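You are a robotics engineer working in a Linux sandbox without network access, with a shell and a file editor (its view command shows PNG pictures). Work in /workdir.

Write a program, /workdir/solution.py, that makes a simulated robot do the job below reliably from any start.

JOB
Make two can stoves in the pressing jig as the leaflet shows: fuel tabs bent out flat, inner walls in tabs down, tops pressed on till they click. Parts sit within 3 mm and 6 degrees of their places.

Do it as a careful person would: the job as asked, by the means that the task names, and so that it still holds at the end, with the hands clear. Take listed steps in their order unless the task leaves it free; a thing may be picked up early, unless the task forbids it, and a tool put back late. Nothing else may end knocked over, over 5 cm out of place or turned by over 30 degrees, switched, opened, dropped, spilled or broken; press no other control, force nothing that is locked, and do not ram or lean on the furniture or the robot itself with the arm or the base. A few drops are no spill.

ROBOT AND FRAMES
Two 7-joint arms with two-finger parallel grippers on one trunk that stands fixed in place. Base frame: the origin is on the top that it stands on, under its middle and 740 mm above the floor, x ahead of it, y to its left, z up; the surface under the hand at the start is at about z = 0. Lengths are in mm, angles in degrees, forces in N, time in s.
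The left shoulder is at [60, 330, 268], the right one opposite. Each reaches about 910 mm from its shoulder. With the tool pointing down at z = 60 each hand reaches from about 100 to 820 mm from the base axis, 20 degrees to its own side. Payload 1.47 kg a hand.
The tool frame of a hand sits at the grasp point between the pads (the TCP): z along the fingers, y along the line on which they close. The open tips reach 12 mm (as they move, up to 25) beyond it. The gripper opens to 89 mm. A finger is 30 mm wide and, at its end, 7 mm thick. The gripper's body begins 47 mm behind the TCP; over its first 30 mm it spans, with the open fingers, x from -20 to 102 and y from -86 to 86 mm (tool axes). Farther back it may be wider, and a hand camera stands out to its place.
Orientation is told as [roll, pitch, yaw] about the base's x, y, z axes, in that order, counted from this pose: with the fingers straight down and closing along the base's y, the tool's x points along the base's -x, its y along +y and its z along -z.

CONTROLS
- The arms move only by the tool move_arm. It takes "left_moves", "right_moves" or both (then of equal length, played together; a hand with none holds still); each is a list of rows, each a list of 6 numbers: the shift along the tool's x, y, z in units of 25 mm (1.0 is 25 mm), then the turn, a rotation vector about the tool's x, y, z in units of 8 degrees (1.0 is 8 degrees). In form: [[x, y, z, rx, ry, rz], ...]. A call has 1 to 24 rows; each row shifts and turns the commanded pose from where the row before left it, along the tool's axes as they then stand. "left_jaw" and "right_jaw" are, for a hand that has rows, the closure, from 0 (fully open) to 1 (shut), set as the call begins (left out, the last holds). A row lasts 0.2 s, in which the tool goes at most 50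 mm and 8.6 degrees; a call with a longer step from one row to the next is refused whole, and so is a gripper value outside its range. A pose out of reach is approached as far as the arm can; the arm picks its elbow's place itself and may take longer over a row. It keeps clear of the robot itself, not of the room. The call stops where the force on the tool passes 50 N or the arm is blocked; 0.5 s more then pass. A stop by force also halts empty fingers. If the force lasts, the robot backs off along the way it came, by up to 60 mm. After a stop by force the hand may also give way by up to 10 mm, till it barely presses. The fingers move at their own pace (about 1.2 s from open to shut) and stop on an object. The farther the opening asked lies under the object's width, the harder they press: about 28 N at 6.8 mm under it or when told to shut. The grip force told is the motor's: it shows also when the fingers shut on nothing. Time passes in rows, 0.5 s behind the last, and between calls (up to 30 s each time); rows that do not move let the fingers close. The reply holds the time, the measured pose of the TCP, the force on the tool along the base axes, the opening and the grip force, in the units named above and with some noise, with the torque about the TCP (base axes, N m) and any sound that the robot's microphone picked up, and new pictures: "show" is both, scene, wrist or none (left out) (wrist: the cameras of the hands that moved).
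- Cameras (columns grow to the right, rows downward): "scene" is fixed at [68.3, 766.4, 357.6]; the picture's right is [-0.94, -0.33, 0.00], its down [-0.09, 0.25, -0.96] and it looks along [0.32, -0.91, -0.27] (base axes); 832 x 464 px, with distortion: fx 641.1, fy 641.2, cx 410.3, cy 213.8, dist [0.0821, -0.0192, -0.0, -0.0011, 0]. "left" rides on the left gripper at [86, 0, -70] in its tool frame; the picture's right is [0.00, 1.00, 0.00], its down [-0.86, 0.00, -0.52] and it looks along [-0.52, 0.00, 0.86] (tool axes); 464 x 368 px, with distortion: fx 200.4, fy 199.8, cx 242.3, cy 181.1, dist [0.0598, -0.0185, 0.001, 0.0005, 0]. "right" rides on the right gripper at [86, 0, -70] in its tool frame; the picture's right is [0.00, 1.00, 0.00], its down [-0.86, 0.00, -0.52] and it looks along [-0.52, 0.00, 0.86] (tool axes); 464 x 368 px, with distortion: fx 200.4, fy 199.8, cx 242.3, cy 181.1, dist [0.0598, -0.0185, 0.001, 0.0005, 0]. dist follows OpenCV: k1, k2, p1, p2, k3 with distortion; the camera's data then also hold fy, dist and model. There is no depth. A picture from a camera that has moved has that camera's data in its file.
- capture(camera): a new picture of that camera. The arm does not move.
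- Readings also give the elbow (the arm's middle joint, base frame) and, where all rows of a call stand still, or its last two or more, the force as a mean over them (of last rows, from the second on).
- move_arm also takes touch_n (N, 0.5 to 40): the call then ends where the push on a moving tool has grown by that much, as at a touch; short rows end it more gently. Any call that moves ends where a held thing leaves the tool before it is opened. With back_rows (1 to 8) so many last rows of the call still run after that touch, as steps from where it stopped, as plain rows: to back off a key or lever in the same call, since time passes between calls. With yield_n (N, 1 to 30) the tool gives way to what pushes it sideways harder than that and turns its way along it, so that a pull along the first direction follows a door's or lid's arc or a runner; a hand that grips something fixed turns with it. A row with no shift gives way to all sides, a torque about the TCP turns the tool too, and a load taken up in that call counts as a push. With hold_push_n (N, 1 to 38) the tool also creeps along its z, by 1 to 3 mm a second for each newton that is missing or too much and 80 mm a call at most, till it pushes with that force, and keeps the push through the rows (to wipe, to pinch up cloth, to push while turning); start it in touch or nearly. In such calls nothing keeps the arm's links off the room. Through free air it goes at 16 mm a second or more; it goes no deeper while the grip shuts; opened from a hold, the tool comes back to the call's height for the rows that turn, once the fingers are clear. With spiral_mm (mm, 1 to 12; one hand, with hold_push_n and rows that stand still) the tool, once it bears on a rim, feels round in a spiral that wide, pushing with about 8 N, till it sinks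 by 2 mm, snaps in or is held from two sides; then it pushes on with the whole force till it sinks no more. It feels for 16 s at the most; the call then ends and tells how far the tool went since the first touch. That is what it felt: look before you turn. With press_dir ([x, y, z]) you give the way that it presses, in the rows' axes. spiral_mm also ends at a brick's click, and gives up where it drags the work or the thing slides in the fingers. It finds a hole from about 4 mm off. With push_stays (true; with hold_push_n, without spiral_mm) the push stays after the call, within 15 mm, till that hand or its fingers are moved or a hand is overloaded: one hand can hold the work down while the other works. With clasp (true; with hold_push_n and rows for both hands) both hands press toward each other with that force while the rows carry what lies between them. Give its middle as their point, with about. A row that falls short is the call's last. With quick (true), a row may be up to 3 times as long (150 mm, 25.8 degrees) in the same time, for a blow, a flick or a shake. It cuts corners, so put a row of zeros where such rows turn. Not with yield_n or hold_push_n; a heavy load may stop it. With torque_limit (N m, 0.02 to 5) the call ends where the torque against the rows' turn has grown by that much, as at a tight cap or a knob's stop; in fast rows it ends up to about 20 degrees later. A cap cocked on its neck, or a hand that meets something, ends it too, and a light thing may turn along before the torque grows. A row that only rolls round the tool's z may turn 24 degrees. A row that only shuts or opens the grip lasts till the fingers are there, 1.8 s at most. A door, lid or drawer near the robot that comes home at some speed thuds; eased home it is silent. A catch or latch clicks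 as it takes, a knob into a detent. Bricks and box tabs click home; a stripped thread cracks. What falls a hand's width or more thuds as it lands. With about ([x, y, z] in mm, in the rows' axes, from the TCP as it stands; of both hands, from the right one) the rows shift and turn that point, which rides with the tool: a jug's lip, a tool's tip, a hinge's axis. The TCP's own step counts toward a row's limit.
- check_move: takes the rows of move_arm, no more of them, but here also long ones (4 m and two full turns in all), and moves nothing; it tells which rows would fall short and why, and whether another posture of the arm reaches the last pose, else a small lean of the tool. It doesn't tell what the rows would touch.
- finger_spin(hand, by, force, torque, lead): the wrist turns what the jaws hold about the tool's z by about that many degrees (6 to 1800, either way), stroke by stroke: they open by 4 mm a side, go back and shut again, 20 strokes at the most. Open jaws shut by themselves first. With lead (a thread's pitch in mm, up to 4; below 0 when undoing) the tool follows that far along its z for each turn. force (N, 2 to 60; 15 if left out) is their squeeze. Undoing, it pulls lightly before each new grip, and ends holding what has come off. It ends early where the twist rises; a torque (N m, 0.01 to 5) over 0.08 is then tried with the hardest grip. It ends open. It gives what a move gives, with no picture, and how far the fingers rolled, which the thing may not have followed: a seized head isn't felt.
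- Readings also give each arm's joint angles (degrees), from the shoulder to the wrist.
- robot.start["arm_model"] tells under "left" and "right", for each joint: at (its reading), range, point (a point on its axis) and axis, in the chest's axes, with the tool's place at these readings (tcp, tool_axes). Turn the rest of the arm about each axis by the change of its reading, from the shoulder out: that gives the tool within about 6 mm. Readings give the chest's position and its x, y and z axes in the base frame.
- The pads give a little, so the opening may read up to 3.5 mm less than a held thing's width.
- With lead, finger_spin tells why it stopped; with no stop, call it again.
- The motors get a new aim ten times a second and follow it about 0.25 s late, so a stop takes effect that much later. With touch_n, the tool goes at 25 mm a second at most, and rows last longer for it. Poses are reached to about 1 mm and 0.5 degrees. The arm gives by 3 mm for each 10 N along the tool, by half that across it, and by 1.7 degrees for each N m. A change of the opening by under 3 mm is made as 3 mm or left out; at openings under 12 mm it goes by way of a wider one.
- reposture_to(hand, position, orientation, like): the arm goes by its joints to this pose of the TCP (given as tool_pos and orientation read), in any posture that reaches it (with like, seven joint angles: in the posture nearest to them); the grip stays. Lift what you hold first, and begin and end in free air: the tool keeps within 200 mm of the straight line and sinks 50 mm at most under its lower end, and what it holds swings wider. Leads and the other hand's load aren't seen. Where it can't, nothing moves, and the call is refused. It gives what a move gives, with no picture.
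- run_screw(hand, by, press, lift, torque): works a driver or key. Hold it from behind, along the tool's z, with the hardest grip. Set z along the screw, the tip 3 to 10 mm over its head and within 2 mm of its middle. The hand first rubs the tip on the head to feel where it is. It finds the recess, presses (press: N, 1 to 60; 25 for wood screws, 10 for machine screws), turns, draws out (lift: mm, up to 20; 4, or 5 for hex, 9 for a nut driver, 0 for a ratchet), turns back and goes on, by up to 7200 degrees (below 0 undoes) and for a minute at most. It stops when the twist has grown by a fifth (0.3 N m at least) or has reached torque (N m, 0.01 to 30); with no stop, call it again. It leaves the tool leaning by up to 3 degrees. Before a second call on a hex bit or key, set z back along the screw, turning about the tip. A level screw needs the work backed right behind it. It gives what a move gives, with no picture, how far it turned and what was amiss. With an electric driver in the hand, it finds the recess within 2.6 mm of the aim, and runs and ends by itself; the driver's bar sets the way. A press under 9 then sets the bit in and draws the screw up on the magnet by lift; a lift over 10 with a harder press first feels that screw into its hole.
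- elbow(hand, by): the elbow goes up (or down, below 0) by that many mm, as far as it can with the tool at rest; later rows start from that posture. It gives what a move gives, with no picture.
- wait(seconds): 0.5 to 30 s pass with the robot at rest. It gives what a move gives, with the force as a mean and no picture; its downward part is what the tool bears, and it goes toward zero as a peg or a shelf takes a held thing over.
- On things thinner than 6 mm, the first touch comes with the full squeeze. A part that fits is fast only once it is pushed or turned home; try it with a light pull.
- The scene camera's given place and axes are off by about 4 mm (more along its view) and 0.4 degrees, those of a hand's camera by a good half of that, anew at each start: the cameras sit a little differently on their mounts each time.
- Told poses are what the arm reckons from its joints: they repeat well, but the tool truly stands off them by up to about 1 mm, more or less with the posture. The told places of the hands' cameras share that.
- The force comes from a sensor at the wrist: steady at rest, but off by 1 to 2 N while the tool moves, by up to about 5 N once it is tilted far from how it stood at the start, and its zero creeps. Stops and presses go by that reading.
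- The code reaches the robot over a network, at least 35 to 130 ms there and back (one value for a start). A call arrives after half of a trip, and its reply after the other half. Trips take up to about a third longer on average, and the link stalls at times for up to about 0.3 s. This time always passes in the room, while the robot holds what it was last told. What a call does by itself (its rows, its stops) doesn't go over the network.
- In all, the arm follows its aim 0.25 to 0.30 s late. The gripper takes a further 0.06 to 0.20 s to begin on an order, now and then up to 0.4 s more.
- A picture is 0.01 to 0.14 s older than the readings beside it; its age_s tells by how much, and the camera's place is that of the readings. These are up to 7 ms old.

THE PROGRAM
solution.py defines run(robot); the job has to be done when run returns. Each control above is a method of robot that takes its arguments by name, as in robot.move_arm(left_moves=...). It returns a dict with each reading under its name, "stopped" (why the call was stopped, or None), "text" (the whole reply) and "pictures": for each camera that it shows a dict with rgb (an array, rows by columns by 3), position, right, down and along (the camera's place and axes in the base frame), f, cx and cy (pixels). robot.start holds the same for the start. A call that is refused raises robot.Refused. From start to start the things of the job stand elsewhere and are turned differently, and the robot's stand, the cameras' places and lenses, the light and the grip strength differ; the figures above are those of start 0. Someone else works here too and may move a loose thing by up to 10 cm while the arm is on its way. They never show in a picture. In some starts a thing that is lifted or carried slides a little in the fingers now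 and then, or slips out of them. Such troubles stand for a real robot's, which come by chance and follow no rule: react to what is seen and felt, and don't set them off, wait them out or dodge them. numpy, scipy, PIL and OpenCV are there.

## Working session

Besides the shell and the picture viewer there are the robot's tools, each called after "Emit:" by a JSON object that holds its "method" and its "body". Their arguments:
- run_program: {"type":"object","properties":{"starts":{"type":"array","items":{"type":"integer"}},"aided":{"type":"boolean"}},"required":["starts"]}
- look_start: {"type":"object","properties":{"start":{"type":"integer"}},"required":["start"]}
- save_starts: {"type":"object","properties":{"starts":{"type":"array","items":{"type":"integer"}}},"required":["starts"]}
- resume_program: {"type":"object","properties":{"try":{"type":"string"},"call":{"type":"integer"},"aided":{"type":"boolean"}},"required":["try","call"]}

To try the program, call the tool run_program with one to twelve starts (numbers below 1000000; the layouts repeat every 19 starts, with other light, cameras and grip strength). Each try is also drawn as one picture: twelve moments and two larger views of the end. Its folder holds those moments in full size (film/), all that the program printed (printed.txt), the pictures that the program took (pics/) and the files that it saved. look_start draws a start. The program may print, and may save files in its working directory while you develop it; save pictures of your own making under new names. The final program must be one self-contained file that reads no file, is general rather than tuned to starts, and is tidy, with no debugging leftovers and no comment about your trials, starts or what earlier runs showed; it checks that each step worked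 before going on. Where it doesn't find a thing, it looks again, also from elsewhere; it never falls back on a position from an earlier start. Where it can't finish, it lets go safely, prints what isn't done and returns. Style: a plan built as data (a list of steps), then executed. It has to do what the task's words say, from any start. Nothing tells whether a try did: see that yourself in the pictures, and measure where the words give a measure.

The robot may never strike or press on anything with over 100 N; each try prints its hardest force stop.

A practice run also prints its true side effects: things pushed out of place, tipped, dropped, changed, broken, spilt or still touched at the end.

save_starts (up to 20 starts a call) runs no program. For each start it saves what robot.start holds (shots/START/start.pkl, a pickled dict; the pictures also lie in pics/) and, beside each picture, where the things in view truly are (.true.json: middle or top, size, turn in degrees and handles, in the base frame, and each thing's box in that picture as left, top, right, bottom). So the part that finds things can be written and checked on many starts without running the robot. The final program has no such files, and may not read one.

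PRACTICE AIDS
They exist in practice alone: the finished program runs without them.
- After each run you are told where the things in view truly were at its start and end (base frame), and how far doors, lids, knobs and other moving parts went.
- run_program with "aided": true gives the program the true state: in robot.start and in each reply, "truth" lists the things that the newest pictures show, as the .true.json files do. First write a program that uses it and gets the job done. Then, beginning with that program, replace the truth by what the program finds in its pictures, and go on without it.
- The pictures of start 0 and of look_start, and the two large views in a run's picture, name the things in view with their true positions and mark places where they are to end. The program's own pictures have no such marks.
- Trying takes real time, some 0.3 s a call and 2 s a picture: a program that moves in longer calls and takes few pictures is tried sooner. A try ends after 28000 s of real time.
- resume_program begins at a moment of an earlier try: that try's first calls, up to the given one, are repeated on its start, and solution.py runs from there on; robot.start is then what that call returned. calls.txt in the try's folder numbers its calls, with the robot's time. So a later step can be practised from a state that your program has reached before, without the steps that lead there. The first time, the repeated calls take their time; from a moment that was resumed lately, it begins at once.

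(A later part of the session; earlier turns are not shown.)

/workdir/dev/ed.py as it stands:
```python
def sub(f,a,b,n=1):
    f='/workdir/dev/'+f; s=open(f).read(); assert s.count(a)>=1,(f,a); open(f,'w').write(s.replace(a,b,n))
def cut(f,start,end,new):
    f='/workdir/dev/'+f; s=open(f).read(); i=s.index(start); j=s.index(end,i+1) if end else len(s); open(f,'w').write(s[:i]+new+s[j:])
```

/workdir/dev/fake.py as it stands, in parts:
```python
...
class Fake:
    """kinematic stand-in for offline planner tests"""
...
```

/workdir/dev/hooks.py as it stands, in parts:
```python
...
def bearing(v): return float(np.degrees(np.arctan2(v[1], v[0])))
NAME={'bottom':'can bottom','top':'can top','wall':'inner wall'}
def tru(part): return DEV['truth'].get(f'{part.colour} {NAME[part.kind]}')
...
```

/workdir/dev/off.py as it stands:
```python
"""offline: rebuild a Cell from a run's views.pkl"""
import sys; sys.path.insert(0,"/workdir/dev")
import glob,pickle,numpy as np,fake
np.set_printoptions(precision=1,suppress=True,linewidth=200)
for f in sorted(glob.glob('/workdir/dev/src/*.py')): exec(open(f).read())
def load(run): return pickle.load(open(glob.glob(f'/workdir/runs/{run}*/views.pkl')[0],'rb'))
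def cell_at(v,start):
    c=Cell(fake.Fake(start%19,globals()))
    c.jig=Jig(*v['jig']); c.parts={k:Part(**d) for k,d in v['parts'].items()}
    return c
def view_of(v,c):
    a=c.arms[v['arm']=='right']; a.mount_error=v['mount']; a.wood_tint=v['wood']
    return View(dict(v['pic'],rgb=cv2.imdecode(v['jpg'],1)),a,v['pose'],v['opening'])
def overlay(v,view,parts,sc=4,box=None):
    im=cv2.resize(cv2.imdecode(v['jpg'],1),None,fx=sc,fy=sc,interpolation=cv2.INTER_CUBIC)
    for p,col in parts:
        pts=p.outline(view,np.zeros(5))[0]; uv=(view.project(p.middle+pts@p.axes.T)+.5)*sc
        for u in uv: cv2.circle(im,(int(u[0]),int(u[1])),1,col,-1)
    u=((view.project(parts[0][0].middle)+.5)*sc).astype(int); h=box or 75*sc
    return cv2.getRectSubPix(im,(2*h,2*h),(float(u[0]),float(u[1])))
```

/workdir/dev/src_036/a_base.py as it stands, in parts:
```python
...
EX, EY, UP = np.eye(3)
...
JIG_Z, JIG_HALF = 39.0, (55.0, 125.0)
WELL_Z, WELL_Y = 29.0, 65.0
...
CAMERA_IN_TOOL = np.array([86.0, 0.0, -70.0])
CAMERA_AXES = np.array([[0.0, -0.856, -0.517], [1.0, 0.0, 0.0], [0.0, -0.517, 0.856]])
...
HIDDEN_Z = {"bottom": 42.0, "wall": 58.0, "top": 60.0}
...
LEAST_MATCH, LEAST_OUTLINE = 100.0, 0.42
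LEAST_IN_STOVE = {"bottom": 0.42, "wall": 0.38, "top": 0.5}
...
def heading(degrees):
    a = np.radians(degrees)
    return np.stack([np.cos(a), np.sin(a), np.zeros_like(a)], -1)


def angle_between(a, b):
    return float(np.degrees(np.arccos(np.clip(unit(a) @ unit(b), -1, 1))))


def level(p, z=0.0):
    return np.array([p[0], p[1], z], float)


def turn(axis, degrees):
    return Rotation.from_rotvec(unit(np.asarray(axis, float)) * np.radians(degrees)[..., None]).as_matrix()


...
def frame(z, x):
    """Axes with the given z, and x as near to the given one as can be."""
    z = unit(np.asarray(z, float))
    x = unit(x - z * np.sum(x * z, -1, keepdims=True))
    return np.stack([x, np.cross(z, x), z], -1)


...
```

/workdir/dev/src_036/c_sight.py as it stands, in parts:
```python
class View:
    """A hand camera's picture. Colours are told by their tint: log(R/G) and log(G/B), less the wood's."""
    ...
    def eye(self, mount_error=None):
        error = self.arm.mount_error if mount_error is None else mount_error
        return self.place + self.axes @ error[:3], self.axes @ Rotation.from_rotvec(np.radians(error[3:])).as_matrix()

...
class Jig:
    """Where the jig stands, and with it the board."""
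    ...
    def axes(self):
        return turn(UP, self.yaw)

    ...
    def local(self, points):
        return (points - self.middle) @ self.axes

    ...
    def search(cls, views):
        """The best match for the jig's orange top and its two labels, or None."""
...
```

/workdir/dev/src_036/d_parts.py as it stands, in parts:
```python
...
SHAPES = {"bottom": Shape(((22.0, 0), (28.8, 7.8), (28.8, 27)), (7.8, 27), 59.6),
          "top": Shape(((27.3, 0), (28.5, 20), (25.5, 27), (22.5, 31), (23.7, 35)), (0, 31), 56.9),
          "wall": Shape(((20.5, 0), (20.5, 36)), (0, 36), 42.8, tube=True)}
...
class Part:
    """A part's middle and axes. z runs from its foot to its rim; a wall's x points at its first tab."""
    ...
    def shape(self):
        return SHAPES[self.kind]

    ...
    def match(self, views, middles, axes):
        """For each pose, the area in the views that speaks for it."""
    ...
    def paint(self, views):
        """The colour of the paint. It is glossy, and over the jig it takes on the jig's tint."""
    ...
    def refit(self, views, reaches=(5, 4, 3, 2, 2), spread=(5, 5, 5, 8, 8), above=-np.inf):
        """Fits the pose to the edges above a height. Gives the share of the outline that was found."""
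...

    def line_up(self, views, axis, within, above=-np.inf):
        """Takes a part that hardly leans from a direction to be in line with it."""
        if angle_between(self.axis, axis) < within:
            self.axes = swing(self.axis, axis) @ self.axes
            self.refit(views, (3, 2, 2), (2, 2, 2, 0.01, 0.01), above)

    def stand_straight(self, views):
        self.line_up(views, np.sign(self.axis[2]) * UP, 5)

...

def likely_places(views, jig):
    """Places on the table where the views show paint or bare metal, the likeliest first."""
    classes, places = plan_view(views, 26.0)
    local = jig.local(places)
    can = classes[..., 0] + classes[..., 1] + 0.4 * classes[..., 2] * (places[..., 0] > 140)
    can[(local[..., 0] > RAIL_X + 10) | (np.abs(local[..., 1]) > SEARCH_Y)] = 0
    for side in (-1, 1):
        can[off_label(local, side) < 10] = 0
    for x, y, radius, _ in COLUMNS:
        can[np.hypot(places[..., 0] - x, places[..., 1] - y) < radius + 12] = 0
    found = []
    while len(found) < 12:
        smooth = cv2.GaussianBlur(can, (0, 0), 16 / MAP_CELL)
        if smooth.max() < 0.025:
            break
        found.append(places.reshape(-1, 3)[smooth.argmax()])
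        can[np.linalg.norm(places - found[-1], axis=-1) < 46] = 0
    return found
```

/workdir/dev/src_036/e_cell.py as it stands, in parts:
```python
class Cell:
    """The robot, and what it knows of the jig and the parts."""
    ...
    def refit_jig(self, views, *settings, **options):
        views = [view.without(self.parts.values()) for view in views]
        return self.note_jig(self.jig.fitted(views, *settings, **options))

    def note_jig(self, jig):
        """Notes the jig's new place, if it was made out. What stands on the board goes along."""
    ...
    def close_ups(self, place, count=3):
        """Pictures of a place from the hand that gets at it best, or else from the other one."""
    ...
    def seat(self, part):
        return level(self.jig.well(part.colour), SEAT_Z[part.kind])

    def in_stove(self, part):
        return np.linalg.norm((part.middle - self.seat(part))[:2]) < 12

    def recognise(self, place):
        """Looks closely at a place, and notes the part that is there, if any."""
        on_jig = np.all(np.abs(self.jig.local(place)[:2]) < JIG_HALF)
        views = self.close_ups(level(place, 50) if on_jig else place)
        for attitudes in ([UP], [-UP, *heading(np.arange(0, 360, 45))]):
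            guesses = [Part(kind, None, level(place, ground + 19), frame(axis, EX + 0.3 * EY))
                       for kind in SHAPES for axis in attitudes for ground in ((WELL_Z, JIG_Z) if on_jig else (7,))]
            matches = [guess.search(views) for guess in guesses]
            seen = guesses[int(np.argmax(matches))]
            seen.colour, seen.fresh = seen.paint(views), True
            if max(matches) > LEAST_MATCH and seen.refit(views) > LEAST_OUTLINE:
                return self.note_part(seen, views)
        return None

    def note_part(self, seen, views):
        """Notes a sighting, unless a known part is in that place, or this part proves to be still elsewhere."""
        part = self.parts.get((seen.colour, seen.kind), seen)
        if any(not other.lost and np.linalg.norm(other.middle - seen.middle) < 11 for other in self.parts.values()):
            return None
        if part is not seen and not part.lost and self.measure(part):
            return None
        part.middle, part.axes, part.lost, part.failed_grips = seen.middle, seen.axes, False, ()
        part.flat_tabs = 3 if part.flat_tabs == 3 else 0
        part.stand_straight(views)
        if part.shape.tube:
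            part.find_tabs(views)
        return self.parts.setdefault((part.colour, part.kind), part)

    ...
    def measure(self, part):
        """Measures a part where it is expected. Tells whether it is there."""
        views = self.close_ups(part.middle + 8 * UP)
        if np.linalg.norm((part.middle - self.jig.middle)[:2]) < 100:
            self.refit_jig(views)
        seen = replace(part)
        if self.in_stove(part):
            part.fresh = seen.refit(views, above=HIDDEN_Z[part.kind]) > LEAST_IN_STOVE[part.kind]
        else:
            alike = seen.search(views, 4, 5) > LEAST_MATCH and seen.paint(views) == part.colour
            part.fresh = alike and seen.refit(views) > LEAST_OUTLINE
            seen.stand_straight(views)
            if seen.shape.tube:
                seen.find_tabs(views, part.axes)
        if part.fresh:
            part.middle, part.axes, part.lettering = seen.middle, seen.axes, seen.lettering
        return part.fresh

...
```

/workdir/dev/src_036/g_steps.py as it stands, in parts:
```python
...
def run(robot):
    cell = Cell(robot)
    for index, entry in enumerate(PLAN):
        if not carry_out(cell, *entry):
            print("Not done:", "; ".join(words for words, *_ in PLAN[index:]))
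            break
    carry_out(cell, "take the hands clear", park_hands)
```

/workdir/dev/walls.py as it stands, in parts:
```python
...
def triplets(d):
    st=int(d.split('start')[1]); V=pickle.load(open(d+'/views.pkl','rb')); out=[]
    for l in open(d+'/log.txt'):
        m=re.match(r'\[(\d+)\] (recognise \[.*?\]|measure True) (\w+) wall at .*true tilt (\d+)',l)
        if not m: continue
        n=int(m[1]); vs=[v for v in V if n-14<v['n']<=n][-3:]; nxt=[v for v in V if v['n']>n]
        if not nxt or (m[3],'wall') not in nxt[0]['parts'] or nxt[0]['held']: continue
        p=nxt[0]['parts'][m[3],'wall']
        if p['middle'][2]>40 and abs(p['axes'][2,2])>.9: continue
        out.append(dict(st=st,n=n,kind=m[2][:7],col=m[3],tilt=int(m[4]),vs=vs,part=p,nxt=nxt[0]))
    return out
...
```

View /workdir/dev/m.png

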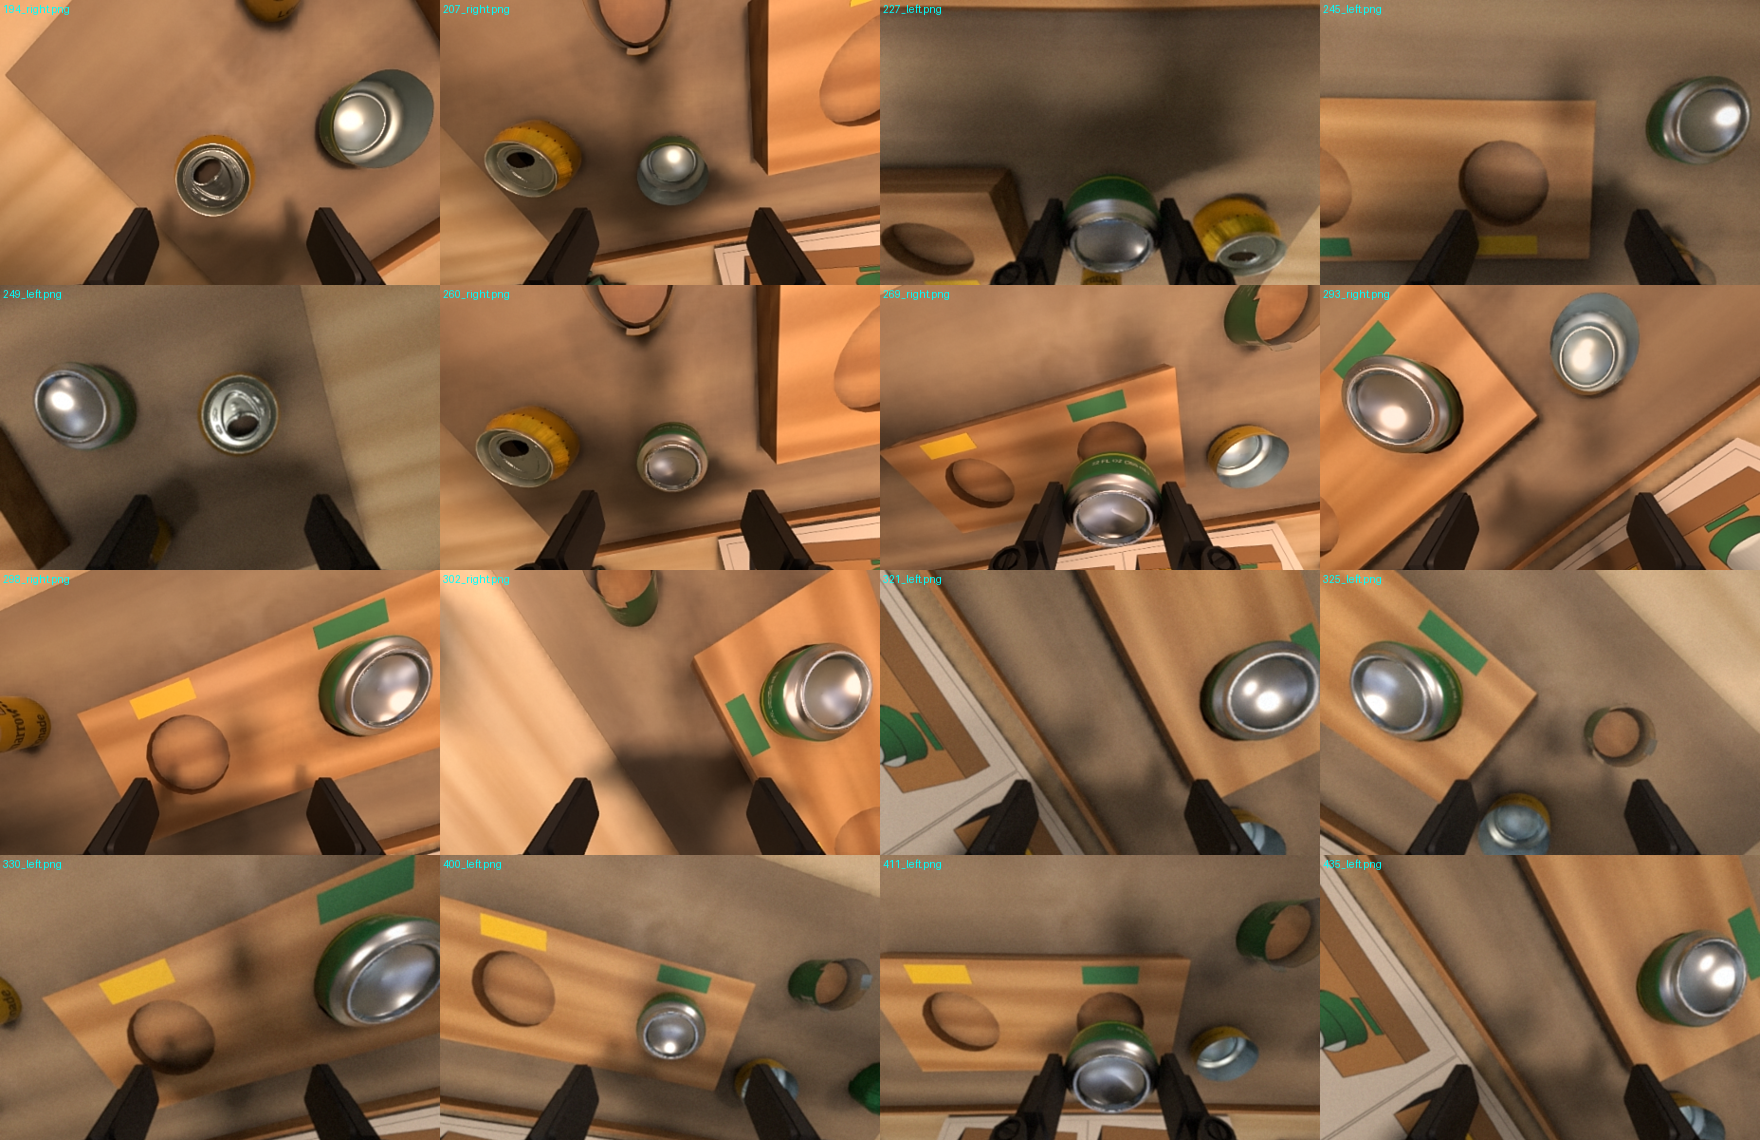

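```bash
cd /workdir/dev; cat > plain.py <<'E'
"""offline: Views from a plain run's pics/"""
from off import *
import json
def files(run):
    fs=[f for f in glob.glob(f'/workdir/runs/{run}/pics/*.png') if not f.split('/')[-1].startswith('000')]
    return sorted(fs,key=lambda f:int(f.split('/')[-1].split('_')[0]))
def num(f): return int(f.split('/')[-1].split('_')[0])
def pview(c,f,opening=89):
    pic=json.load(open(f[:-3]+'json')); pic['rgb']=cv2.imread(f)[...,::-1]
    ax=np.array([pic['right'],pic['down'],pic['along']]).T; R=ax@np.linalg.inv(CAMERA_AXES); p=np.array(pic['position'])-R@CAMERA_IN_TOOL
    v=View(pic,c.arms['right' in f.split('/')[-1]],(p,R),opening); v.n=num(f); v.f=f; return v
def setup(run):
    start=int(run.split('start')[1]); c=Cell(fake.Fake(start%19,globals())); fs=files(run)
    sv=[pview(c,f) for f in fs[:6]]
    for a in c.arms: a.wood_tint=np.median(np.vstack([v.tint[v.clear>0] for v in sv if v.arm is a]),0)
    c.note_jig(Jig.search(sv))
    for k in (6,10): assert c.refit_jig([pview(c,f) for f in fs[k:k+4]],(12,8,5,3,2,2,2),10,calibrate=True)
    sv=[pview(c,f) for f in fs[14:22]]
    for a in c.arms: a.wood_tint=np.median(np.vstack([v.tint[v.clear>0] for v in sv if v.arm is a]),0)
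    return c,fs,sv
E
cat > /tmp/r.py <<'E'
from plain import *
c,fs,sv=setup('037_start113')
places=likely_places(sv,c.jig); print(np.array(places))
for k in range(22,40,3):
    views=[pview(c,f) for f in fs[k:k+3]]
    place=places[(k-22)//3]; print([v.n for v in views],place)
    for attitudes in ([UP], [-UP, *heading(np.arange(0, 360, 45))]):
        guesses=[Part(kind,None,level(place,26),frame(axis,EX+.3*EY)) for kind in SHAPES for axis in attitudes]
        m=[g.search(views) for g in guesses]
        for i in np.argsort(m)[::-1][:2]:
            g=guesses[i]; g.colour=g.paint(views); a=g.middle.copy(); print('   ',g,round(m[i]),a,round(angle_between(g.axis,UP)),'refit',round(g.refit(views),2),g.middle,round(angle_between(g.axis,UP)))
E
PYTHONPATH=. python3 /tmp/r.py
```

```text
Traceback (most recent call last):
  File "/tmp/r.py", line 1, in <module>
    from plain import *
  File "/workdir/dev/plain.py", line 2, in <module>
    from off import *
  File "/workdir/dev/off.py", line 5, in <module>
    for f in sorted(glob.glob('/workdir/dev/src/*.py')): exec(open(f).read())
                                                         ~~~~^^^^^^^^^^^^^^^^
  File "<string>", line 12, in <module>
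ModuleNotFoundError: No module named 'cv2'
```

```bash
cd /workdir/dev; cp /tmp/r.py r113.py; python3 r113.py
```

```text
[[ 352.  352.   26.]
 [ 336. -244.   26.]
 [ 432. -140.   26.]
 [ 380.  228.   26.]
 [ 280. -140.   26.]
 [ 280.  228.   26.]
 [ 164.   64.   26.]
 [ 124.  140.   26.]
 [ 156.   -4.   26.]]
[102, 107, 111] [352. 352.  26.]
    green top 1235 [354.5 362.6  27.2] 1 refit 0.87 [354.3 362.6  26.3] 0
    green bottom 787 [354.4 362.9  24.8] 14 refit 0.38 [354.1 364.   24.3] 14
    green top 879 [360.8 359.   27.6] 21 refit 0.4 [358.6 361.8  23.9] 14
    green top 832 [354.4 361.1  22.2] 167 refit 0.47 [354.  362.5  21.8] 169
[118, 122, 127] [ 336. -244.   26.]
    yellow top 1088 [ 334.8 -256.1   25.5] 4 refit 0.77 [ 334.  -255.7   26.4] 0
    yellow wall 663 [ 337.7 -258.6   20.1] 9 refit 0.42 [ 338.4 -258.    20.8] 8
    yellow wall 660 [ 336.7 -259.3   20.4] 172 refit 0.44 [ 335.6 -258.1   20.3] 175
    yellow top 658 [ 336.8 -256.6   21.4] 164 refit 0.41 [ 333.8 -255.4   22.7] 171
[132, 137, 142] [ 432. -140.   26.]
    green bottom 894 [ 384.4 -152.4   24.8] 17 refit 0.3 [ 380.2 -152.2   22.1] 10
    green top 654 [ 381.4 -154.4   24.5] 10 refit 0.34 [ 378.6 -156.6   24.8] 9
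    green bottom 1112 [ 378.  -153.8   30.4] 174 refit 0.56 [ 374.1 -153.2   30. ] 174
    green top 615 [ 387.8 -153.3   27. ] 170 refit 0.45 [ 383.  -155.5   25.4] 179
[148, 153, 158] [380. 228.  26.]
    yellow bottom 1522 [380.4 228.1  20.7] 1 refit 0.78 [380.4 228.4  22. ] 0
    yellow top 894 [381.6 229.   14.5] 2 refit 0.34 [379.8 228.4   8.5] 1
    yellow bottom 1405 [380.1 227.9  27.9] 179 refit 0.36 [380.2 228.   30.5] 176
    yellow bottom 1362 [381.1 230.2  27.2] 173 refit 0.36 [379.9 228.   30.2] 176
[162, 167, 173] [ 280. -140.   26.]
    yellow wall 361 [ 265.2 -145.6   27.6] 0 refit 0.63 [ 264.9 -145.1   26.4] 1
    yellow top -205 [ 261.6 -145.1   35. ] 9 refit 0.19 [ 259.9 -146.2   31.5] 4
    yellow wall 376 [ 265.2 -145.6   27.6] 179 refit 0.64 [ 264.9 -145.1   26.4] 179
    yellow wall 283 [ 262.2 -146.2   23.8] 169 refit 0.67 [ 264.9 -145.2   26.3] 179
[179, 184, 188] [280. 228.  26.]
    green wall 334 [265.3 235.4  26.2] 1 refit 0.68 [265.3 235.2  26.2] 0
    green top -220 [262.3 234.3  37.2] 4 refit 0.13 [261.8 232.9  36.6] 2
    green wall 331 [265.5 235.2  26.2] 179 refit 0.66 [265.3 235.2  26.2] 180
    green wall 217 [264.2 236.8  20.5] 176 refit 0.67 [265.3 235.2  26.2] 180
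```

```bash
cd /workdir/dev; cat > ends.py <<'E'
from off import *
import re,os
NAME={'bottom':'can bottom','top':'can top'}
out=[]
for run in sorted(glob.glob('/workdir/runs/03[2-5]_*'))[int(sys.argv[1])::2]:
    vs=pickle.load(open(run+'/views.pkl','rb')); start=int(run.split('start')[1]); idx={v['n']:i for i,v in enumerate(vs)}; seen=set()
    for line in open(run+'/log.txt'):
        m=re.match(r'\[(\d+)\] (measure True|recognise \[.*?\]) (green|yellow) (bottom|top) at \[(.*?)\] tilt (\S+) \| err \[(.*?)\] true tilt (\d+)',line)
        if not m or int(m[1]) not in idx or 'STALE' in line: continue
        i=idx[int(m[1])]; p=np.array(m[5].split(),float); err=np.array(m[7].split(),float); tilt=float(m[6]); tt=int(m[8])
        c=cell_at(vs[i],start); part=Part(m[4],m[3],p,np.eye(3)); stove=c.in_stove(part)
        key=(m[3],m[4],stove,tuple((p//15).astype(int)))
        if key in seen or (stove and (m[4]=='top' or 'bottom' not in vs[i]['step'])): continue
        seen.add(key)
        nxt=[v for v in vs[i+1:i+2]]
        if not nxt or (m[3],m[4]) not in nxt[0]['parts']: continue
        part.axes=nxt[0]['parts'][m[3],m[4]]['axes']
        views=[view_of(v,c) for v in vs[i-2:i+1]]; r=[]
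        for flip in (0,180):
            g=replace(part,axes=part.axes@turn(EX,flip)); mt=g.search(views,4,5); f=g.refit(views,above=42 if stove else -np.inf); r+=[mt,f,g.middle[2],angle_between(g.axis,UP)]
        out.append((os.path.basename(run),int(m[1]),m[3],m[4],stove,tt,tilt,*r))
pickle.dump(out,open(f'/tmp/ends{sys.argv[1]}.pkl','wb'))
E
export OMP_NUM_THREADS=1 OPENBLAS_NUM_THREADS=1; (timeout 560 python3 ends.py 0 & timeout 560 python3 ends.py 1; wait); python3 - <<'E'
import pickle,numpy as np
o=pickle.load(open('/tmp/ends0.pkl','rb'))+pickle.load(open('/tmp/ends1.pkl','rb'))
for kind,stove in (('bottom',False),('bottom',True),('top',False)):
    r=[x for x in o if x[3]==kind and x[4]==stove and x[5]<45]; a=np.array([x[7:] for x in r])
    print(kind,stove,len(r),'found true',np.percentile(a[:,1],[0,5,50]).round(2),'flipped',np.percentile(a[:,5],[50,95,100]).round(2),'diff',np.percentile(a[:,1]-a[:,5],[0,2,5,50]).round(2),'match ratio',np.percentile(a[:,4]/a[:,0],[50,95,100]).round(2))
    for i in np.argsort(a[:,1]-a[:,5])[:4]: print('    ',r[i][:7],a[i].round(2))
print('not upright'); [print('    ',x[:7],np.round(x[7:],2)) for x in o if x[5]>=45]
E
```

```text
bottom False 103 found true [0.52 0.62 0.79] flipped [0.42 0.75 0.78] diff [0.09 0.12 0.15 0.28] match ratio [0.92 0.94 0.95]
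     ('033_start17', 119, 'green', 'bottom', np.False_, 0, 0.0) [1.49429e+03 7.30000e-01 2.21700e+01 1.90000e+00 1.37858e+03 6.40000e-01
 2.97300e+01 1.77810e+02]
     ('033_start10', 142, 'green', 'bottom', np.False_, 0, 0.0) [8.5772e+02 8.4000e-01 2.2290e+01 1.5700e+00 8.1474e+02 7.4000e-01
 3.0070e+01 1.7758e+02]
     ('033_start0', 171, 'green', 'bottom', np.False_, 0, 0.0) [1.48022e+03 7.40000e-01 2.28100e+01 3.70000e-01 1.34493e+03 6.20000e-01
 3.02100e+01 1.79130e+02]
     ('032_start7', 282, 'green', 'bottom', np.False_, 0, 0.0) [6.4521e+02 6.7000e-01 2.2920e+01 5.4000e-01 5.9327e+02 5.4000e-01
 3.0430e+01 1.7868e+02]
bottom True 139 found true [0.57 0.65 0.79] flipped [0.42 0.6  0.63] diff [0.16 0.18 0.2  0.37] match ratio [0.91 0.93 0.94]
     ('034_start11', 1685, 'green', 'bottom', np.True_, 0, 0.9) [1.44837e+03 6.40000e-01 4.30500e+01 8.50000e-01 1.29965e+03 4.80000e-01
 5.01800e+01 1.76810e+02]
     ('034_start7', 1141, 'green', 'bottom', np.True_, 0, 0.7) [1.42759e+03 7.90000e-01 4.23000e+01 7.70000e-01 1.28913e+03 6.20000e-01
 4.99600e+01 1.79360e+02]
     ('035_start10', 213, 'green', 'bottom', np.True_, 0, 0.4) [1.39739e+03 7.90000e-01 4.24500e+01 3.40000e-01 1.27371e+03 6.10000e-01
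 5.00800e+01 1.78700e+02]
     ('033_start8', 300, 'green', 'bottom', np.True_, 0, 0.0) [1.52072e+03 6.00000e-01 4.19900e+01 2.80000e-01 1.37211e+03 4.20000e-01
 4.98000e+01 1.77210e+02]
top False 105 found true [0.5  0.7  0.81] flipped [0.41 0.52 0.57] diff [0.19 0.23 0.24 0.39] match ratio [0.6  0.68 0.71]
     ('034_start6', 1290, 'green', 'top', np.False_, 0, 0.0) [1.02989e+03 7.10000e-01 2.70200e+01 1.32000e+00 6.58790e+02 5.20000e-01
 2.22700e+01 1.66930e+02]
     ('034_start11', 93, 'green', 'top', np.False_, 14, 14.8) [1.09426e+03 6.70000e-01 2.39700e+01 1.48600e+01 6.89670e+02 4.70000e-01
 2.02100e+01 1.55370e+02]
     ('034_start6', 101, 'green', 'top', np.False_, 0, 0.0) [1.21577e+03 7.20000e-01 2.62700e+01 1.68000e+00 8.16840e+02 4.90000e-01
 2.16800e+01 1.67970e+02]
     ('032_start16', 108, 'yellow', 'top', np.False_, 0, 0.0) [4.4382e+02 5.0000e-01 2.6410e+01 4.9000e-01 1.7084e+02 2.6000e-01
 2.3440e+01 1.6371e+02]
not upright
```

```bash
cd /workdir/dev; cat > r113.py <<'E'
from plain import *
c,fs,sv=setup('037_start113'); ns=[num(f) for f in fs]
for n,p,flip0 in ((194,(380,-152,22.5),0),(245,(385,-160,22.5),180),(293,(335,111,43),180),(321,(335,111,44),180),(388,(335,111,44),180),(435,(335,111,44),180),(483,(335,111,44),180),(538,(335,111,44),180),(586,(335,111,44),180),(721,(335,111,46),180)):
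    k=ns.index(n); views=[pview(c,f) for f in fs[k:k+3]]
    part=Part('bottom','green',np.array(p,float),turn(EX,flip0)); part.search(views); stove=c.in_stove(part); r=[]
    for flip in (0,180):
        g=replace(part,axes=part.axes@turn(EX,flip)); mt=g.search(views,4,5); f=g.refit(views,above=42 if stove else -np.inf); r+=[f'{mt:.0f} {f:.2f} {g.middle} {angle_between(g.axis,UP):.0f}']
    print(n,'true:',r[0],'| flipped:',r[1])
E
python3 r113.py
```

```text
194 true: 1464 0.88 [ 374.  -152.9   22.1] 1 | flipped: 1321 0.68 [ 374.1 -153.1   29.6] 178
245 true: 775 0.69 [ 376.3 -155.2   21.9] 180 | flipped: 732 0.54 [ 376.5 -155.4   15.3] 4
293 true: 1097 0.63 [332.8 108.1  46.7] 170 | flipped: 1064 0.52 [331.7 108.1  40.6] 13
321 true: 945 0.73 [333.5 109.7  46.7] 170 | flipped: 955 0.60 [332.3 108.9  41. ] 13
388 true: 322 0.63 [342.4 107.4  38.2] 175 | flipped: 307 0.75 [335.6 108.9  38. ] 10
435 true: 963 0.66 [336.5 110.2  47. ] 169 | flipped: 1014 0.61 [337.8 110.1  40.2] 10
483 true: 866 0.69 [335.5 110.3  42. ] 179 | flipped: 895 0.58 [335.8 110.4  35.3] 4
538 true: 867 0.66 [335.1 111.1  41.9] 179 | flipped: 915 0.57 [335.3 110.9  35.7] 4
586 true: 997 0.67 [335.4 110.9  47.2] 170 | flipped: 989 0.57 [336.3 111.2  40.2] 11
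721 true: 940 0.66 [335.2 111.9  46.6] 170 | flipped: 877 0.58 [334.7 112.1  40.8] 9
```

```bash
cd /workdir/dev; python3 - <<'E'
from ed import sub,cut
D,E_='src/d_parts.py','src/e_cell.py'
sub(D,"    def line_up(self,",'''    def locate(self, views, above=-np.inf):
        """Fits the pose by colours and edges, and tells the ends apart. Gives the share of the outline found."""
        fits, guess = [], self
        for flip in (0,) if self.shape.tube else (0, 180, 180):
            guess = replace(guess, axes=guess.axes @ turn(EX, flip))
            alike = guess.search(views, 4, 5) > LEAST_MATCH
            fits.append((alike * guess.refit(views, above=above), guess))
        found, best = max(fits, key=lambda fit: fit[0])
        self.middle, self.axes = best.middle, best.axes
        return found

    def line_up(self,''')
sub(D,"def likely_places(",'''def identify(views, place, grounds):
    """The part that the views show at a place, standing or lying at one of these heights, or None."""
    guesses = [Part(kind, None, level(place, ground + 19), frame(axis, EX + 0.3 * EY), fresh=True)
               for kind in SHAPES for axis in (UP, -UP, *heading(np.arange(0, 360, 45))) for ground in grounds]
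    seen = max(guesses, key=lambda guess: guess.search(views))
    seen.colour = seen.paint(views)
    return seen if seen.locate(views) > LEAST_OUTLINE else None


def likely_places(''')
cut(E_,"    def recognise(self","    def note_part",'''    def recognise(self, place):
        """Looks closely at a place, and notes the part that is there. One off to a side gets a look of its own."""
        for _ in range(3):
            on_jig = np.all(np.abs(self.jig.local(place)[:2]) < JIG_HALF)
            views = self.close_ups(level(place, 50) if on_jig else place)
            seen = identify(views, place, (WELL_Z, JIG_Z) if on_jig else (7,))
            if seen is None or np.linalg.norm((seen.middle - place)[:2]) < 25:
                return seen and self.note_part(seen, views)
            place = level(seen.middle, place[2])
        return None

''')
cut(E_,"        if self.in_stove(part):\n            part.fresh = seen.refit","            seen.stand_straight(views)",'''        if self.in_stove(part):
            fit = seen.locate if part.kind == "bottom" else seen.refit
            part.fresh = fit(views, above=HIDDEN_Z[part.kind]) > LEAST_IN_STOVE[part.kind]
        else:
            alike = seen.locate(views) > LEAST_OUTLINE and seen.paint(views) == part.colour
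            part.fresh = alike and np.linalg.norm(seen.middle - part.middle) < 15
''')
E
cat > ident.py <<'E'
from off import *
import re,os,time
KIND={'can bottom':'bottom','can top':'top','inner wall':'wall'}
def old(views,place,grounds):
    for attitudes in ([UP], [-UP, *heading(np.arange(0, 360, 45))]):
        guesses = [Part(kind, None, level(place, ground + 19), frame(axis, EX + 0.3 * EY)) for kind in SHAPES for axis in attitudes for ground in grounds]
        matches = [guess.search(views) for guess in guesses]
        seen = guesses[int(np.argmax(matches))]; seen.colour=seen.paint(views)
        if max(matches) > LEAST_MATCH and seen.refit(views) > LEAST_OUTLINE: return seen
def judge(seen,truth):
    if seen is None: return 'none'
    for n,t in truth.items():
        col,_,rest=n.partition(' ')
        if rest in KIND and np.linalg.norm(seen.middle-t['centre'])<4 and col==seen.colour and KIND[rest]==seen.kind:
            a=angle_between(seen.axis,UP); e=abs(a-t['tilt'])
            if seen.shape.tube: e=min(e,abs(180-a-t['tilt']))
            return 'ok' if e<8 else f'ATT {seen} {a:.0f} vs {t["tilt"]}'
    return f'WRONG {seen} {seen.middle} {angle_between(seen.axis,UP):.0f}'
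if __name__=='__main__':
  for run in sorted(glob.glob('/workdir/runs/03[3-5]_*'))[::-1][int(sys.argv[1])::2]:
    vs=pickle.load(open(run+'/views.pkl','rb')); start=int(run.split('start')[1]); idx={v['n']:i for i,v in enumerate(vs)}
    lines=open(run+'/log.txt').read().split('\n')
    for k,line in enumerate(lines):
        m=re.match(r'\[(\d+)\] recognise \[(.*?)\]',line)
        if not m or int(m[1]) not in idx or 'measure' in lines[k-1]: continue
        i=idx[int(m[1])]; place=np.array(m[2].split(),float); c=cell_at(vs[i],start); views=[view_of(v,c) for v in vs[i-2:i+1]]
        g=(WELL_Z,JIG_Z) if np.all(np.abs(c.jig.local(place)[:2])<JIG_HALF) else (7,)
        t0=time.time(); s=identify(views,place,g); dt=time.time()-t0
        print(os.path.basename(run),m[1],place,f'{dt:.1f}s','| new',judge(s,vs[i]['truth']),s and round(angle_between(s.axis,UP)),s and f'd{np.linalg.norm((s.middle-place)[:2]):.0f}','| old',judge(old(views,place,g),vs[i]['truth']),flush=True)
E
export OMP_NUM_THREADS=1 OPENBLAS_NUM_THREADS=1; (python3 ident.py 0 > /tmp/id0.txt 2>&1 & python3 ident.py 1 > /tmp/id1.txt 2>&1; wait); cat /tmp/id?.txt | wc -l; cat /tmp/id?.txt | grep -v "new ok.*old ok" | cut -c1-220; head -3 /tmp/id0.txt
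```

```text
Still running in the background as job /tmp/bash_jobs.1000/fe006775e62f (pid 9618).
```

```bash
cd /workdir/dev; cat /tmp/bash_jobs.1000/fe006775e62f/stdout | cut -c1-220; cat /tmp/bash_jobs.1000/fe006775e62f/stderr
```

```text
341
035_start8 156 [164. 140.  26.] 2.4s | new none None None | old none
034_start9 702 [384. 144.  26.] 2.3s | new WRONG yellow wall [394.2 151.3  27. ] 179 179 d13 | old WRONG yellow wall [394.2 151.3  27. ] 1
034_start7 93 [348. 336.  26.] 2.3s | new none None None | old none
034_start7 1352 [324.  12.  26.] 4.8s | new WRONG green top [322.5  10.   41. ] 162 162 d2 | old WRONG green top [322.7   9.3  45.7] 11
034_start7 1364 [ 324. -120.   26.] 4.8s | new WRONG yellow top [ 324.8 -118.3   42.3] 171 171 d2 | old WRONG yellow top [ 324.1 -119.3   46.2] 7
033_start8 155 [164. 140.  26.] 2.3s | new none None None | old none
033_start8 853 [480.  68.  26.] 2.3s | new ok 147 d24 | old none
033_start8 892 [480.  68.  26.] 2.3s | new ok 147 d24 | old none
033_start5 1390 [276.  60.  26.] 4.8s | new WRONG green top [272.8  62.7  44.8] 162 162 d4 | old none
033_start5 1430 [276. -68.  26.] 4.8s | new none None None | old none
033_start16 1091 [ 332. -640.   26.] 2.3s | new none None None | old none
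035_start7 753 [ 304. -564.   26.] 2.4s | new none None None | old none
034_start8 156 [164. 140.  26.] 2.3s | new none None None | old none
034_start1 106 [ 336. -396.   26.] 2.5s | new WRONG yellow top [ 335.3 -404.7   26.4] 1 1 d9 | old WRONG yellow top [ 335.3 -404.7   26.4] 1
034_start1 1379 [324. -40.  26.] 4.8s | new none None None | old none
033_start17 155 [156. -88.  26.] 2.4s | new none None None | old none
033_start17 167 [ 144. -180.   26.] 2.4s | new none None None | old none
033_start17 1119 [ 156. -220.   26.] 2.3s | new none None None | old none
033_start17 1137 [  52. -196.   26.] 2.4s | new none None None | old none
033_start17 1151 [ 104. -204.   26.] 2.4s | new none None None | old none
033_start17 1163 [164. -76.  26.] 2.4s | new none None None | old none
033_start17 1225 [160. -76.  26.] 2.3s | new none None None | old none
033_start17 1237 [ 148. -180.   26.] 2.3s | new none None None | old none
033_start17 1249 [160.  24.  26.] 2.6s | new none None None | old none
033_start17 1261 [ 108. -124.   26.] 2.6s | new none None None | old none
033_start17 1276 [  60. -168.   26.] 2.5s | new none None None | old none
033_start17 1290 [120. -36.  26.] 2.8s | new none None None | old none
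033_start17 1405 [ 144. -208.   26.] 2.5s | new none None None | old none
033_start17 1417 [164. -80.  26.] 2.4s | new none None None | old none
033_start17 1429 [160.  36.  26.] 2.4s | new none None None | old none
033_start17 1441 [ 152. -140.   26.] 2.7s | new none None None | old none
033_start17 1453 [160. -20.  26.] 2.4s | new none None None | old none
033_start17 1470 [  56. -188.   26.] 2.4s | new none None None | old none
033_start10 746 [ 228. -292.   26.] 3.4s | new WRONG yellow wall [ 215.1 -296.4   26.4] 179 179 d14 | old WRONG yellow wall [ 215.1 -296.4   26.4] 1
033_start0 1154 [ 460. -520.   26.] 2.7s | new none None None | old none
033_start0 1216 [ 324. -560.   26.] 2.9s | new none None None | old none
033_start0 1333 [ 456. -524.   26.] 2.8s | new none None None | old none
035_start8 91 [ 188. -148.   26.] 2.5s | new ok 22 d12 | old ok
035_start8 104 [304. 396.  26.] 2.6s | new ok 1 d15 | old ok
035_start8 118 [ 336. -244.   26.] 2.7s | new ok 1 d11 | old ok
```

```bash
cd /workdir/dev; cat > r113.py <<'E'
from plain import *
c,fs,sv=setup('037_start113'); ns=[num(f) for f in fs]
def V(n): k=ns.index(n); return [pview(c,f) for f in fs[k:k+3]]
s=identify(V(132),np.array([432,-140,26.]),(7,)); print('identify',s,s and (s.middle,angle_between(s.axis,UP)))
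for n,p,flip in ((194,(374,-153,30),174),(245,(376,-155,22.5),0),(293,(335,111,43),0),(321,(335,111,43),0),(435,(335,111,43),0),(483,(335,111,43),0),(538,(335,111,43),0),(586,(335,111,43),0),(721,(335,111,43),0)):
    part=Part('bottom','green',np.array(p,float),turn(EX,flip)); c.close_ups=lambda *a:V(n)
    print(n,c.measure(part),part.middle,round(angle_between(part.axis,UP)))
E
python3 r113.py
cat > meas.py <<'E'
from ident import *
NAME={'bottom':'can bottom','top':'can top','wall':'inner wall'}
rng=np.random.default_rng(int(sys.argv[1])); t0=time.time()
for run in sorted(glob.glob('/workdir/runs/03[2-5]_*'))[::-1][int(sys.argv[1])::2]:
    if time.time()-t0>520: break
    vs=pickle.load(open(run+'/views.pkl','rb')); start=int(run.split('start')[1]); idx={v['n']:i for i,v in enumerate(vs)}; name=os.path.basename(run)
    for line in open(run+'/log.txt'):
        m=re.match(r'\[(\d+)\] measure True (green|yellow) (bottom|top|wall) at \[(.*?)\] tilt (\S+) \| err \[(.*?)\] true tilt (\d+)',line)
        if not m or int(m[1]) not in idx or 'STALE' in line: continue
        i=idx[int(m[1])]; c=cell_at(vs[i],start); part=c.parts[m[2],m[3]]; p=np.array(m[4].split(),float); true=p-np.array(m[6].split(),float)
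        stove=c.in_stove(part)
        if (stove and m[3]!='bottom') or (m[3]=='wall' and rng.random()>.15): continue
        views=[view_of(v,c) for v in vs[i-2:i+1]]; c.close_ups=lambda *a:views
        q=replace(part); ok=c.measure(q)
        print('N',name,m[1],m[3],stove,bool(ok),f'{np.linalg.norm(q.middle-true):.1f} {np.linalg.norm(p-true):.1f} {angle_between(q.axis,UP):.1f} {m[5]} {m[7]}',flush=True)
        if not stove:
            d=rng.uniform(8,70); q=replace(part,middle=true+d*heading(rng.uniform(0,360))); ok=c.measure(q)
            print('D',name,m[1],m[3],f'{d:.0f}',bool(ok),f'{np.linalg.norm(q.middle-true):.1f} {angle_between(q.axis,UP):.1f} {m[7]}',flush=True)
        elif m[2]=='green' and not c.in_stove(c.parts['yellow','bottom']):
            q=replace(c.parts['yellow','bottom'],axes=np.eye(3)); q.middle=c.seat(q); o=replace(q)
            print('E',name,m[1],f'{o.refit(views,above=42):.2f} {q.locate(views,42):.2f}',flush=True)
E
export OMP_NUM_THREADS=1 OPENBLAS_NUM_THREADS=1; (python3 meas.py 0 > /tmp/me0.txt 2>&1 & python3 meas.py 1 > /tmp/me1.txt 2>&1; wait); python3 - <<'E'
import numpy as np
L=[l.split() for f in (0,1) for l in open(f'/tmp/me{f}.txt')]
print([l for l in L if l[0] not in 'NDE'][:8])
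for kind,st in (('bottom','False'),('bottom','True'),('top','False'),('wall','False')):
    r=[l for l in L if l[0]=='N' and l[3]==kind and l[4]==st]; ok=[l for l in r if l[5]=='True']; a=np.array([l[6:] for l in ok],float)
    print(kind,st,len(r),'rejected',[l for l in r if l[5]!='True'],'err new/old',a[:,:2].mean(0).round(2),a[:,:2].max(0),'tilt err new/old',[(np.abs(a[:,k]-a[:,4]).mean().round(2),np.abs(a[:,k]-a[:,4]).max().round(1)) for k in (2,3)])
D=[l for l in L if l[0]=='D']; print('displaced',len(D),'accepted',sum(l[5]=='True' for l in D),'bad',[l for l in D if l[5]=='True' and (float(l[6])>3 or abs(float(l[7])-float(l[8]))>8)])
E=np.array([l[3:] for l in L if l[0]=='E'],float); print('empty',len(E),E.max(0),np.median(E,0))
E
```

```text
identify green bottom (array([ 374.1, -153.3,   22.6]), 0.7507988119453869)
194 True [ 374.1 -153.    22.1] 0
245 True [ 376.3 -155.1   21.9] 180
293 True [332.7 108.1  46.6] 170
321 True [333.5 109.7  46.6] 170
435 True [337.7 110.1  40.2] 10
483 True [335.5 110.3  42. ] 179
538 True [335.1 111.1  41.9] 179
586 True [335.7 112.   46.8] 169
721 True [335.2 112.   46.7] 170
[['Traceback', '(most', 'recent', 'call', 'last):'], ['File', '"/workdir/dev/meas.py",', 'line', '14,', 'in', '<module>'], ['q=replace(part);', 'ok=c.measure(q)'], ['~~~~~~~~~^^^'], ['File', '"<string>",', 'line', '179,', 'in', 'measure'], ['File', '"<string>",', 'line', '198,', 'in', 'find_tabs'], ['ValueError:', 'operands', 'could', 'not', 'be', 'broadcast', 'together', 'with', 'shapes', '(120,31)', '(120,35)'], ['Traceback', '(most', 'recent', 'call', 'last):']]
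bottom False 30 rejected [] err new/old [0.99 0.98] [1.9 1.9] tilt err new/old [(np.float64(0.0), np.float64(0.0)), (np.float64(0.0), np.float64(0.0))]
bottom True 60 rejected [] err new/old [1.05 1.05] [1.8 1.8] tilt err new/old [(np.float64(0.45), np.float64(1.1)), (np.float64(0.45), np.float64(1.0))]
top False 52 rejected [['N', '035_start5', '1322', 'top', 'False', 'False', '15.0', '0.9', '0.0', '0.0', '0'], ['N', '035_start4', '1626', 'top', 'False', 'False', '20.2', '0.6', '0.0', '0.0', '0'], ['N', '035_start31', '1314', 'top', 'False', 'False', '21.7', '0.8', '0.0', '0.0', '0'], ['N', '035_start13', '1409', 'top', 'False', 'False', '15.1', '1.3', '0.0', '0.0', '0']] err new/old [0.94 0.94] [2. 2.] tilt err new/old [(np.float64(0.01), np.float64(0.2)), (np.float64(0.01), np.float64(0.2))]
wall False 21 rejected [] err new/old [0.81 0.81] [1.4 1.4] tilt err new/old [(np.float64(0.0), np.float64(0.0)), (np.float64(0.0), np.float64(0.0))]
displaced 103 accepted 9 bad []
empty 17 [0.44 0.  ] [0.33 0.  ]
```

```bash
cd /workdir/dev; cat > meas2.py <<'E'
from ident import *
rng=np.random.default_rng(int(sys.argv[1])); t0=time.time()
for run in sorted(glob.glob('/workdir/runs/03[2-5]_*'))[::-1][int(sys.argv[1])::2]:
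    if time.time()-t0>500: break
    vs=pickle.load(open(run+'/views.pkl','rb')); start=int(run.split('start')[1]); idx={v['n']:i for i,v in enumerate(vs)}; name=os.path.basename(run)
    for line in open(run+'/log.txt'):
        m=re.match(r'\[(\d+)\] measure True (green|yellow) (bottom|top|wall) at \[(.*?)\] tilt (\S+) \| err \[(.*?)\] true tilt (\d+)',line)
        if not m or int(m[1]) not in idx or 'STALE' in line: continue
        i=idx[int(m[1])]; c=cell_at(vs[i],start); part=c.parts[m[2],m[3]]; p=np.array(m[4].split(),float); true=p-np.array(m[6].split(),float)
        if c.in_stove(part) or (m[3]=='wall' and rng.random()>.15): continue
        views=[view_of(v,c) for v in vs[i-2:i+1]]
        for _ in range(3):
            d=rng.uniform(8,80); a=true+d*heading(rng.uniform(0,360)); q=replace(part,middle=a); f=q.locate(views)*(q.paint(views)==q.colour)
            e=abs(angle_between(q.axis,UP)-int(m[7])); e=min(e,abs(180-angle_between(q.axis,UP)-int(m[7]))) if q.shape.tube else e
            print(name,m[1],m[3],f'{d:.0f} {f:.2f} {np.linalg.norm(q.middle-a):.0f} {np.linalg.norm(q.middle-true):.1f} {e:.0f}',flush=True)
E
export OMP_NUM_THREADS=1 OPENBLAS_NUM_THREADS=1; (python3 meas2.py 0 > /tmp/me0.txt 2>&1 & python3 meas2.py 1 > /tmp/me1.txt 2>&1; wait); python3 - <<'E'
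import numpy as np
L=[l.split() for f in (0,1) for l in open(f'/tmp/me{f}.txt')]; a=np.array([l[3:] for l in L],float); acc=a[:,1]>.42; bad=(a[:,3]>3)|(a[:,4]>8)
for lo in range(0,80,10): s=(a[:,0]>=lo)&(a[:,0]<lo+10); print(lo,s.sum(),'good',(s&acc&~bad).sum(),'bad accepted',(s&acc&bad).sum())
for i in np.flatnonzero(acc&bad): print(L[i])
E
```

```text
0 22 good 22 bad accepted 0
10 109 good 109 bad accepted 0
20 132 good 123 bad accepted 1
30 127 good 86 bad accepted 2
40 117 good 65 bad accepted 0
50 98 good 24 bad accepted 1
60 122 good 0 bad accepted 0
70 112 good 0 bad accepted 0
['032_start17', '510', 'wall', '34', '0.48', '30', '56.8', '13']
['032_start17', '537', 'wall', '57', '0.46', '22', '60.1', '7']
['032_start7', '282', 'bottom', '32', '0.68', '31', '62.4', '1']
['032_start18', '414', 'wall', '24', '0.44', '20', '4.4', '7']
```

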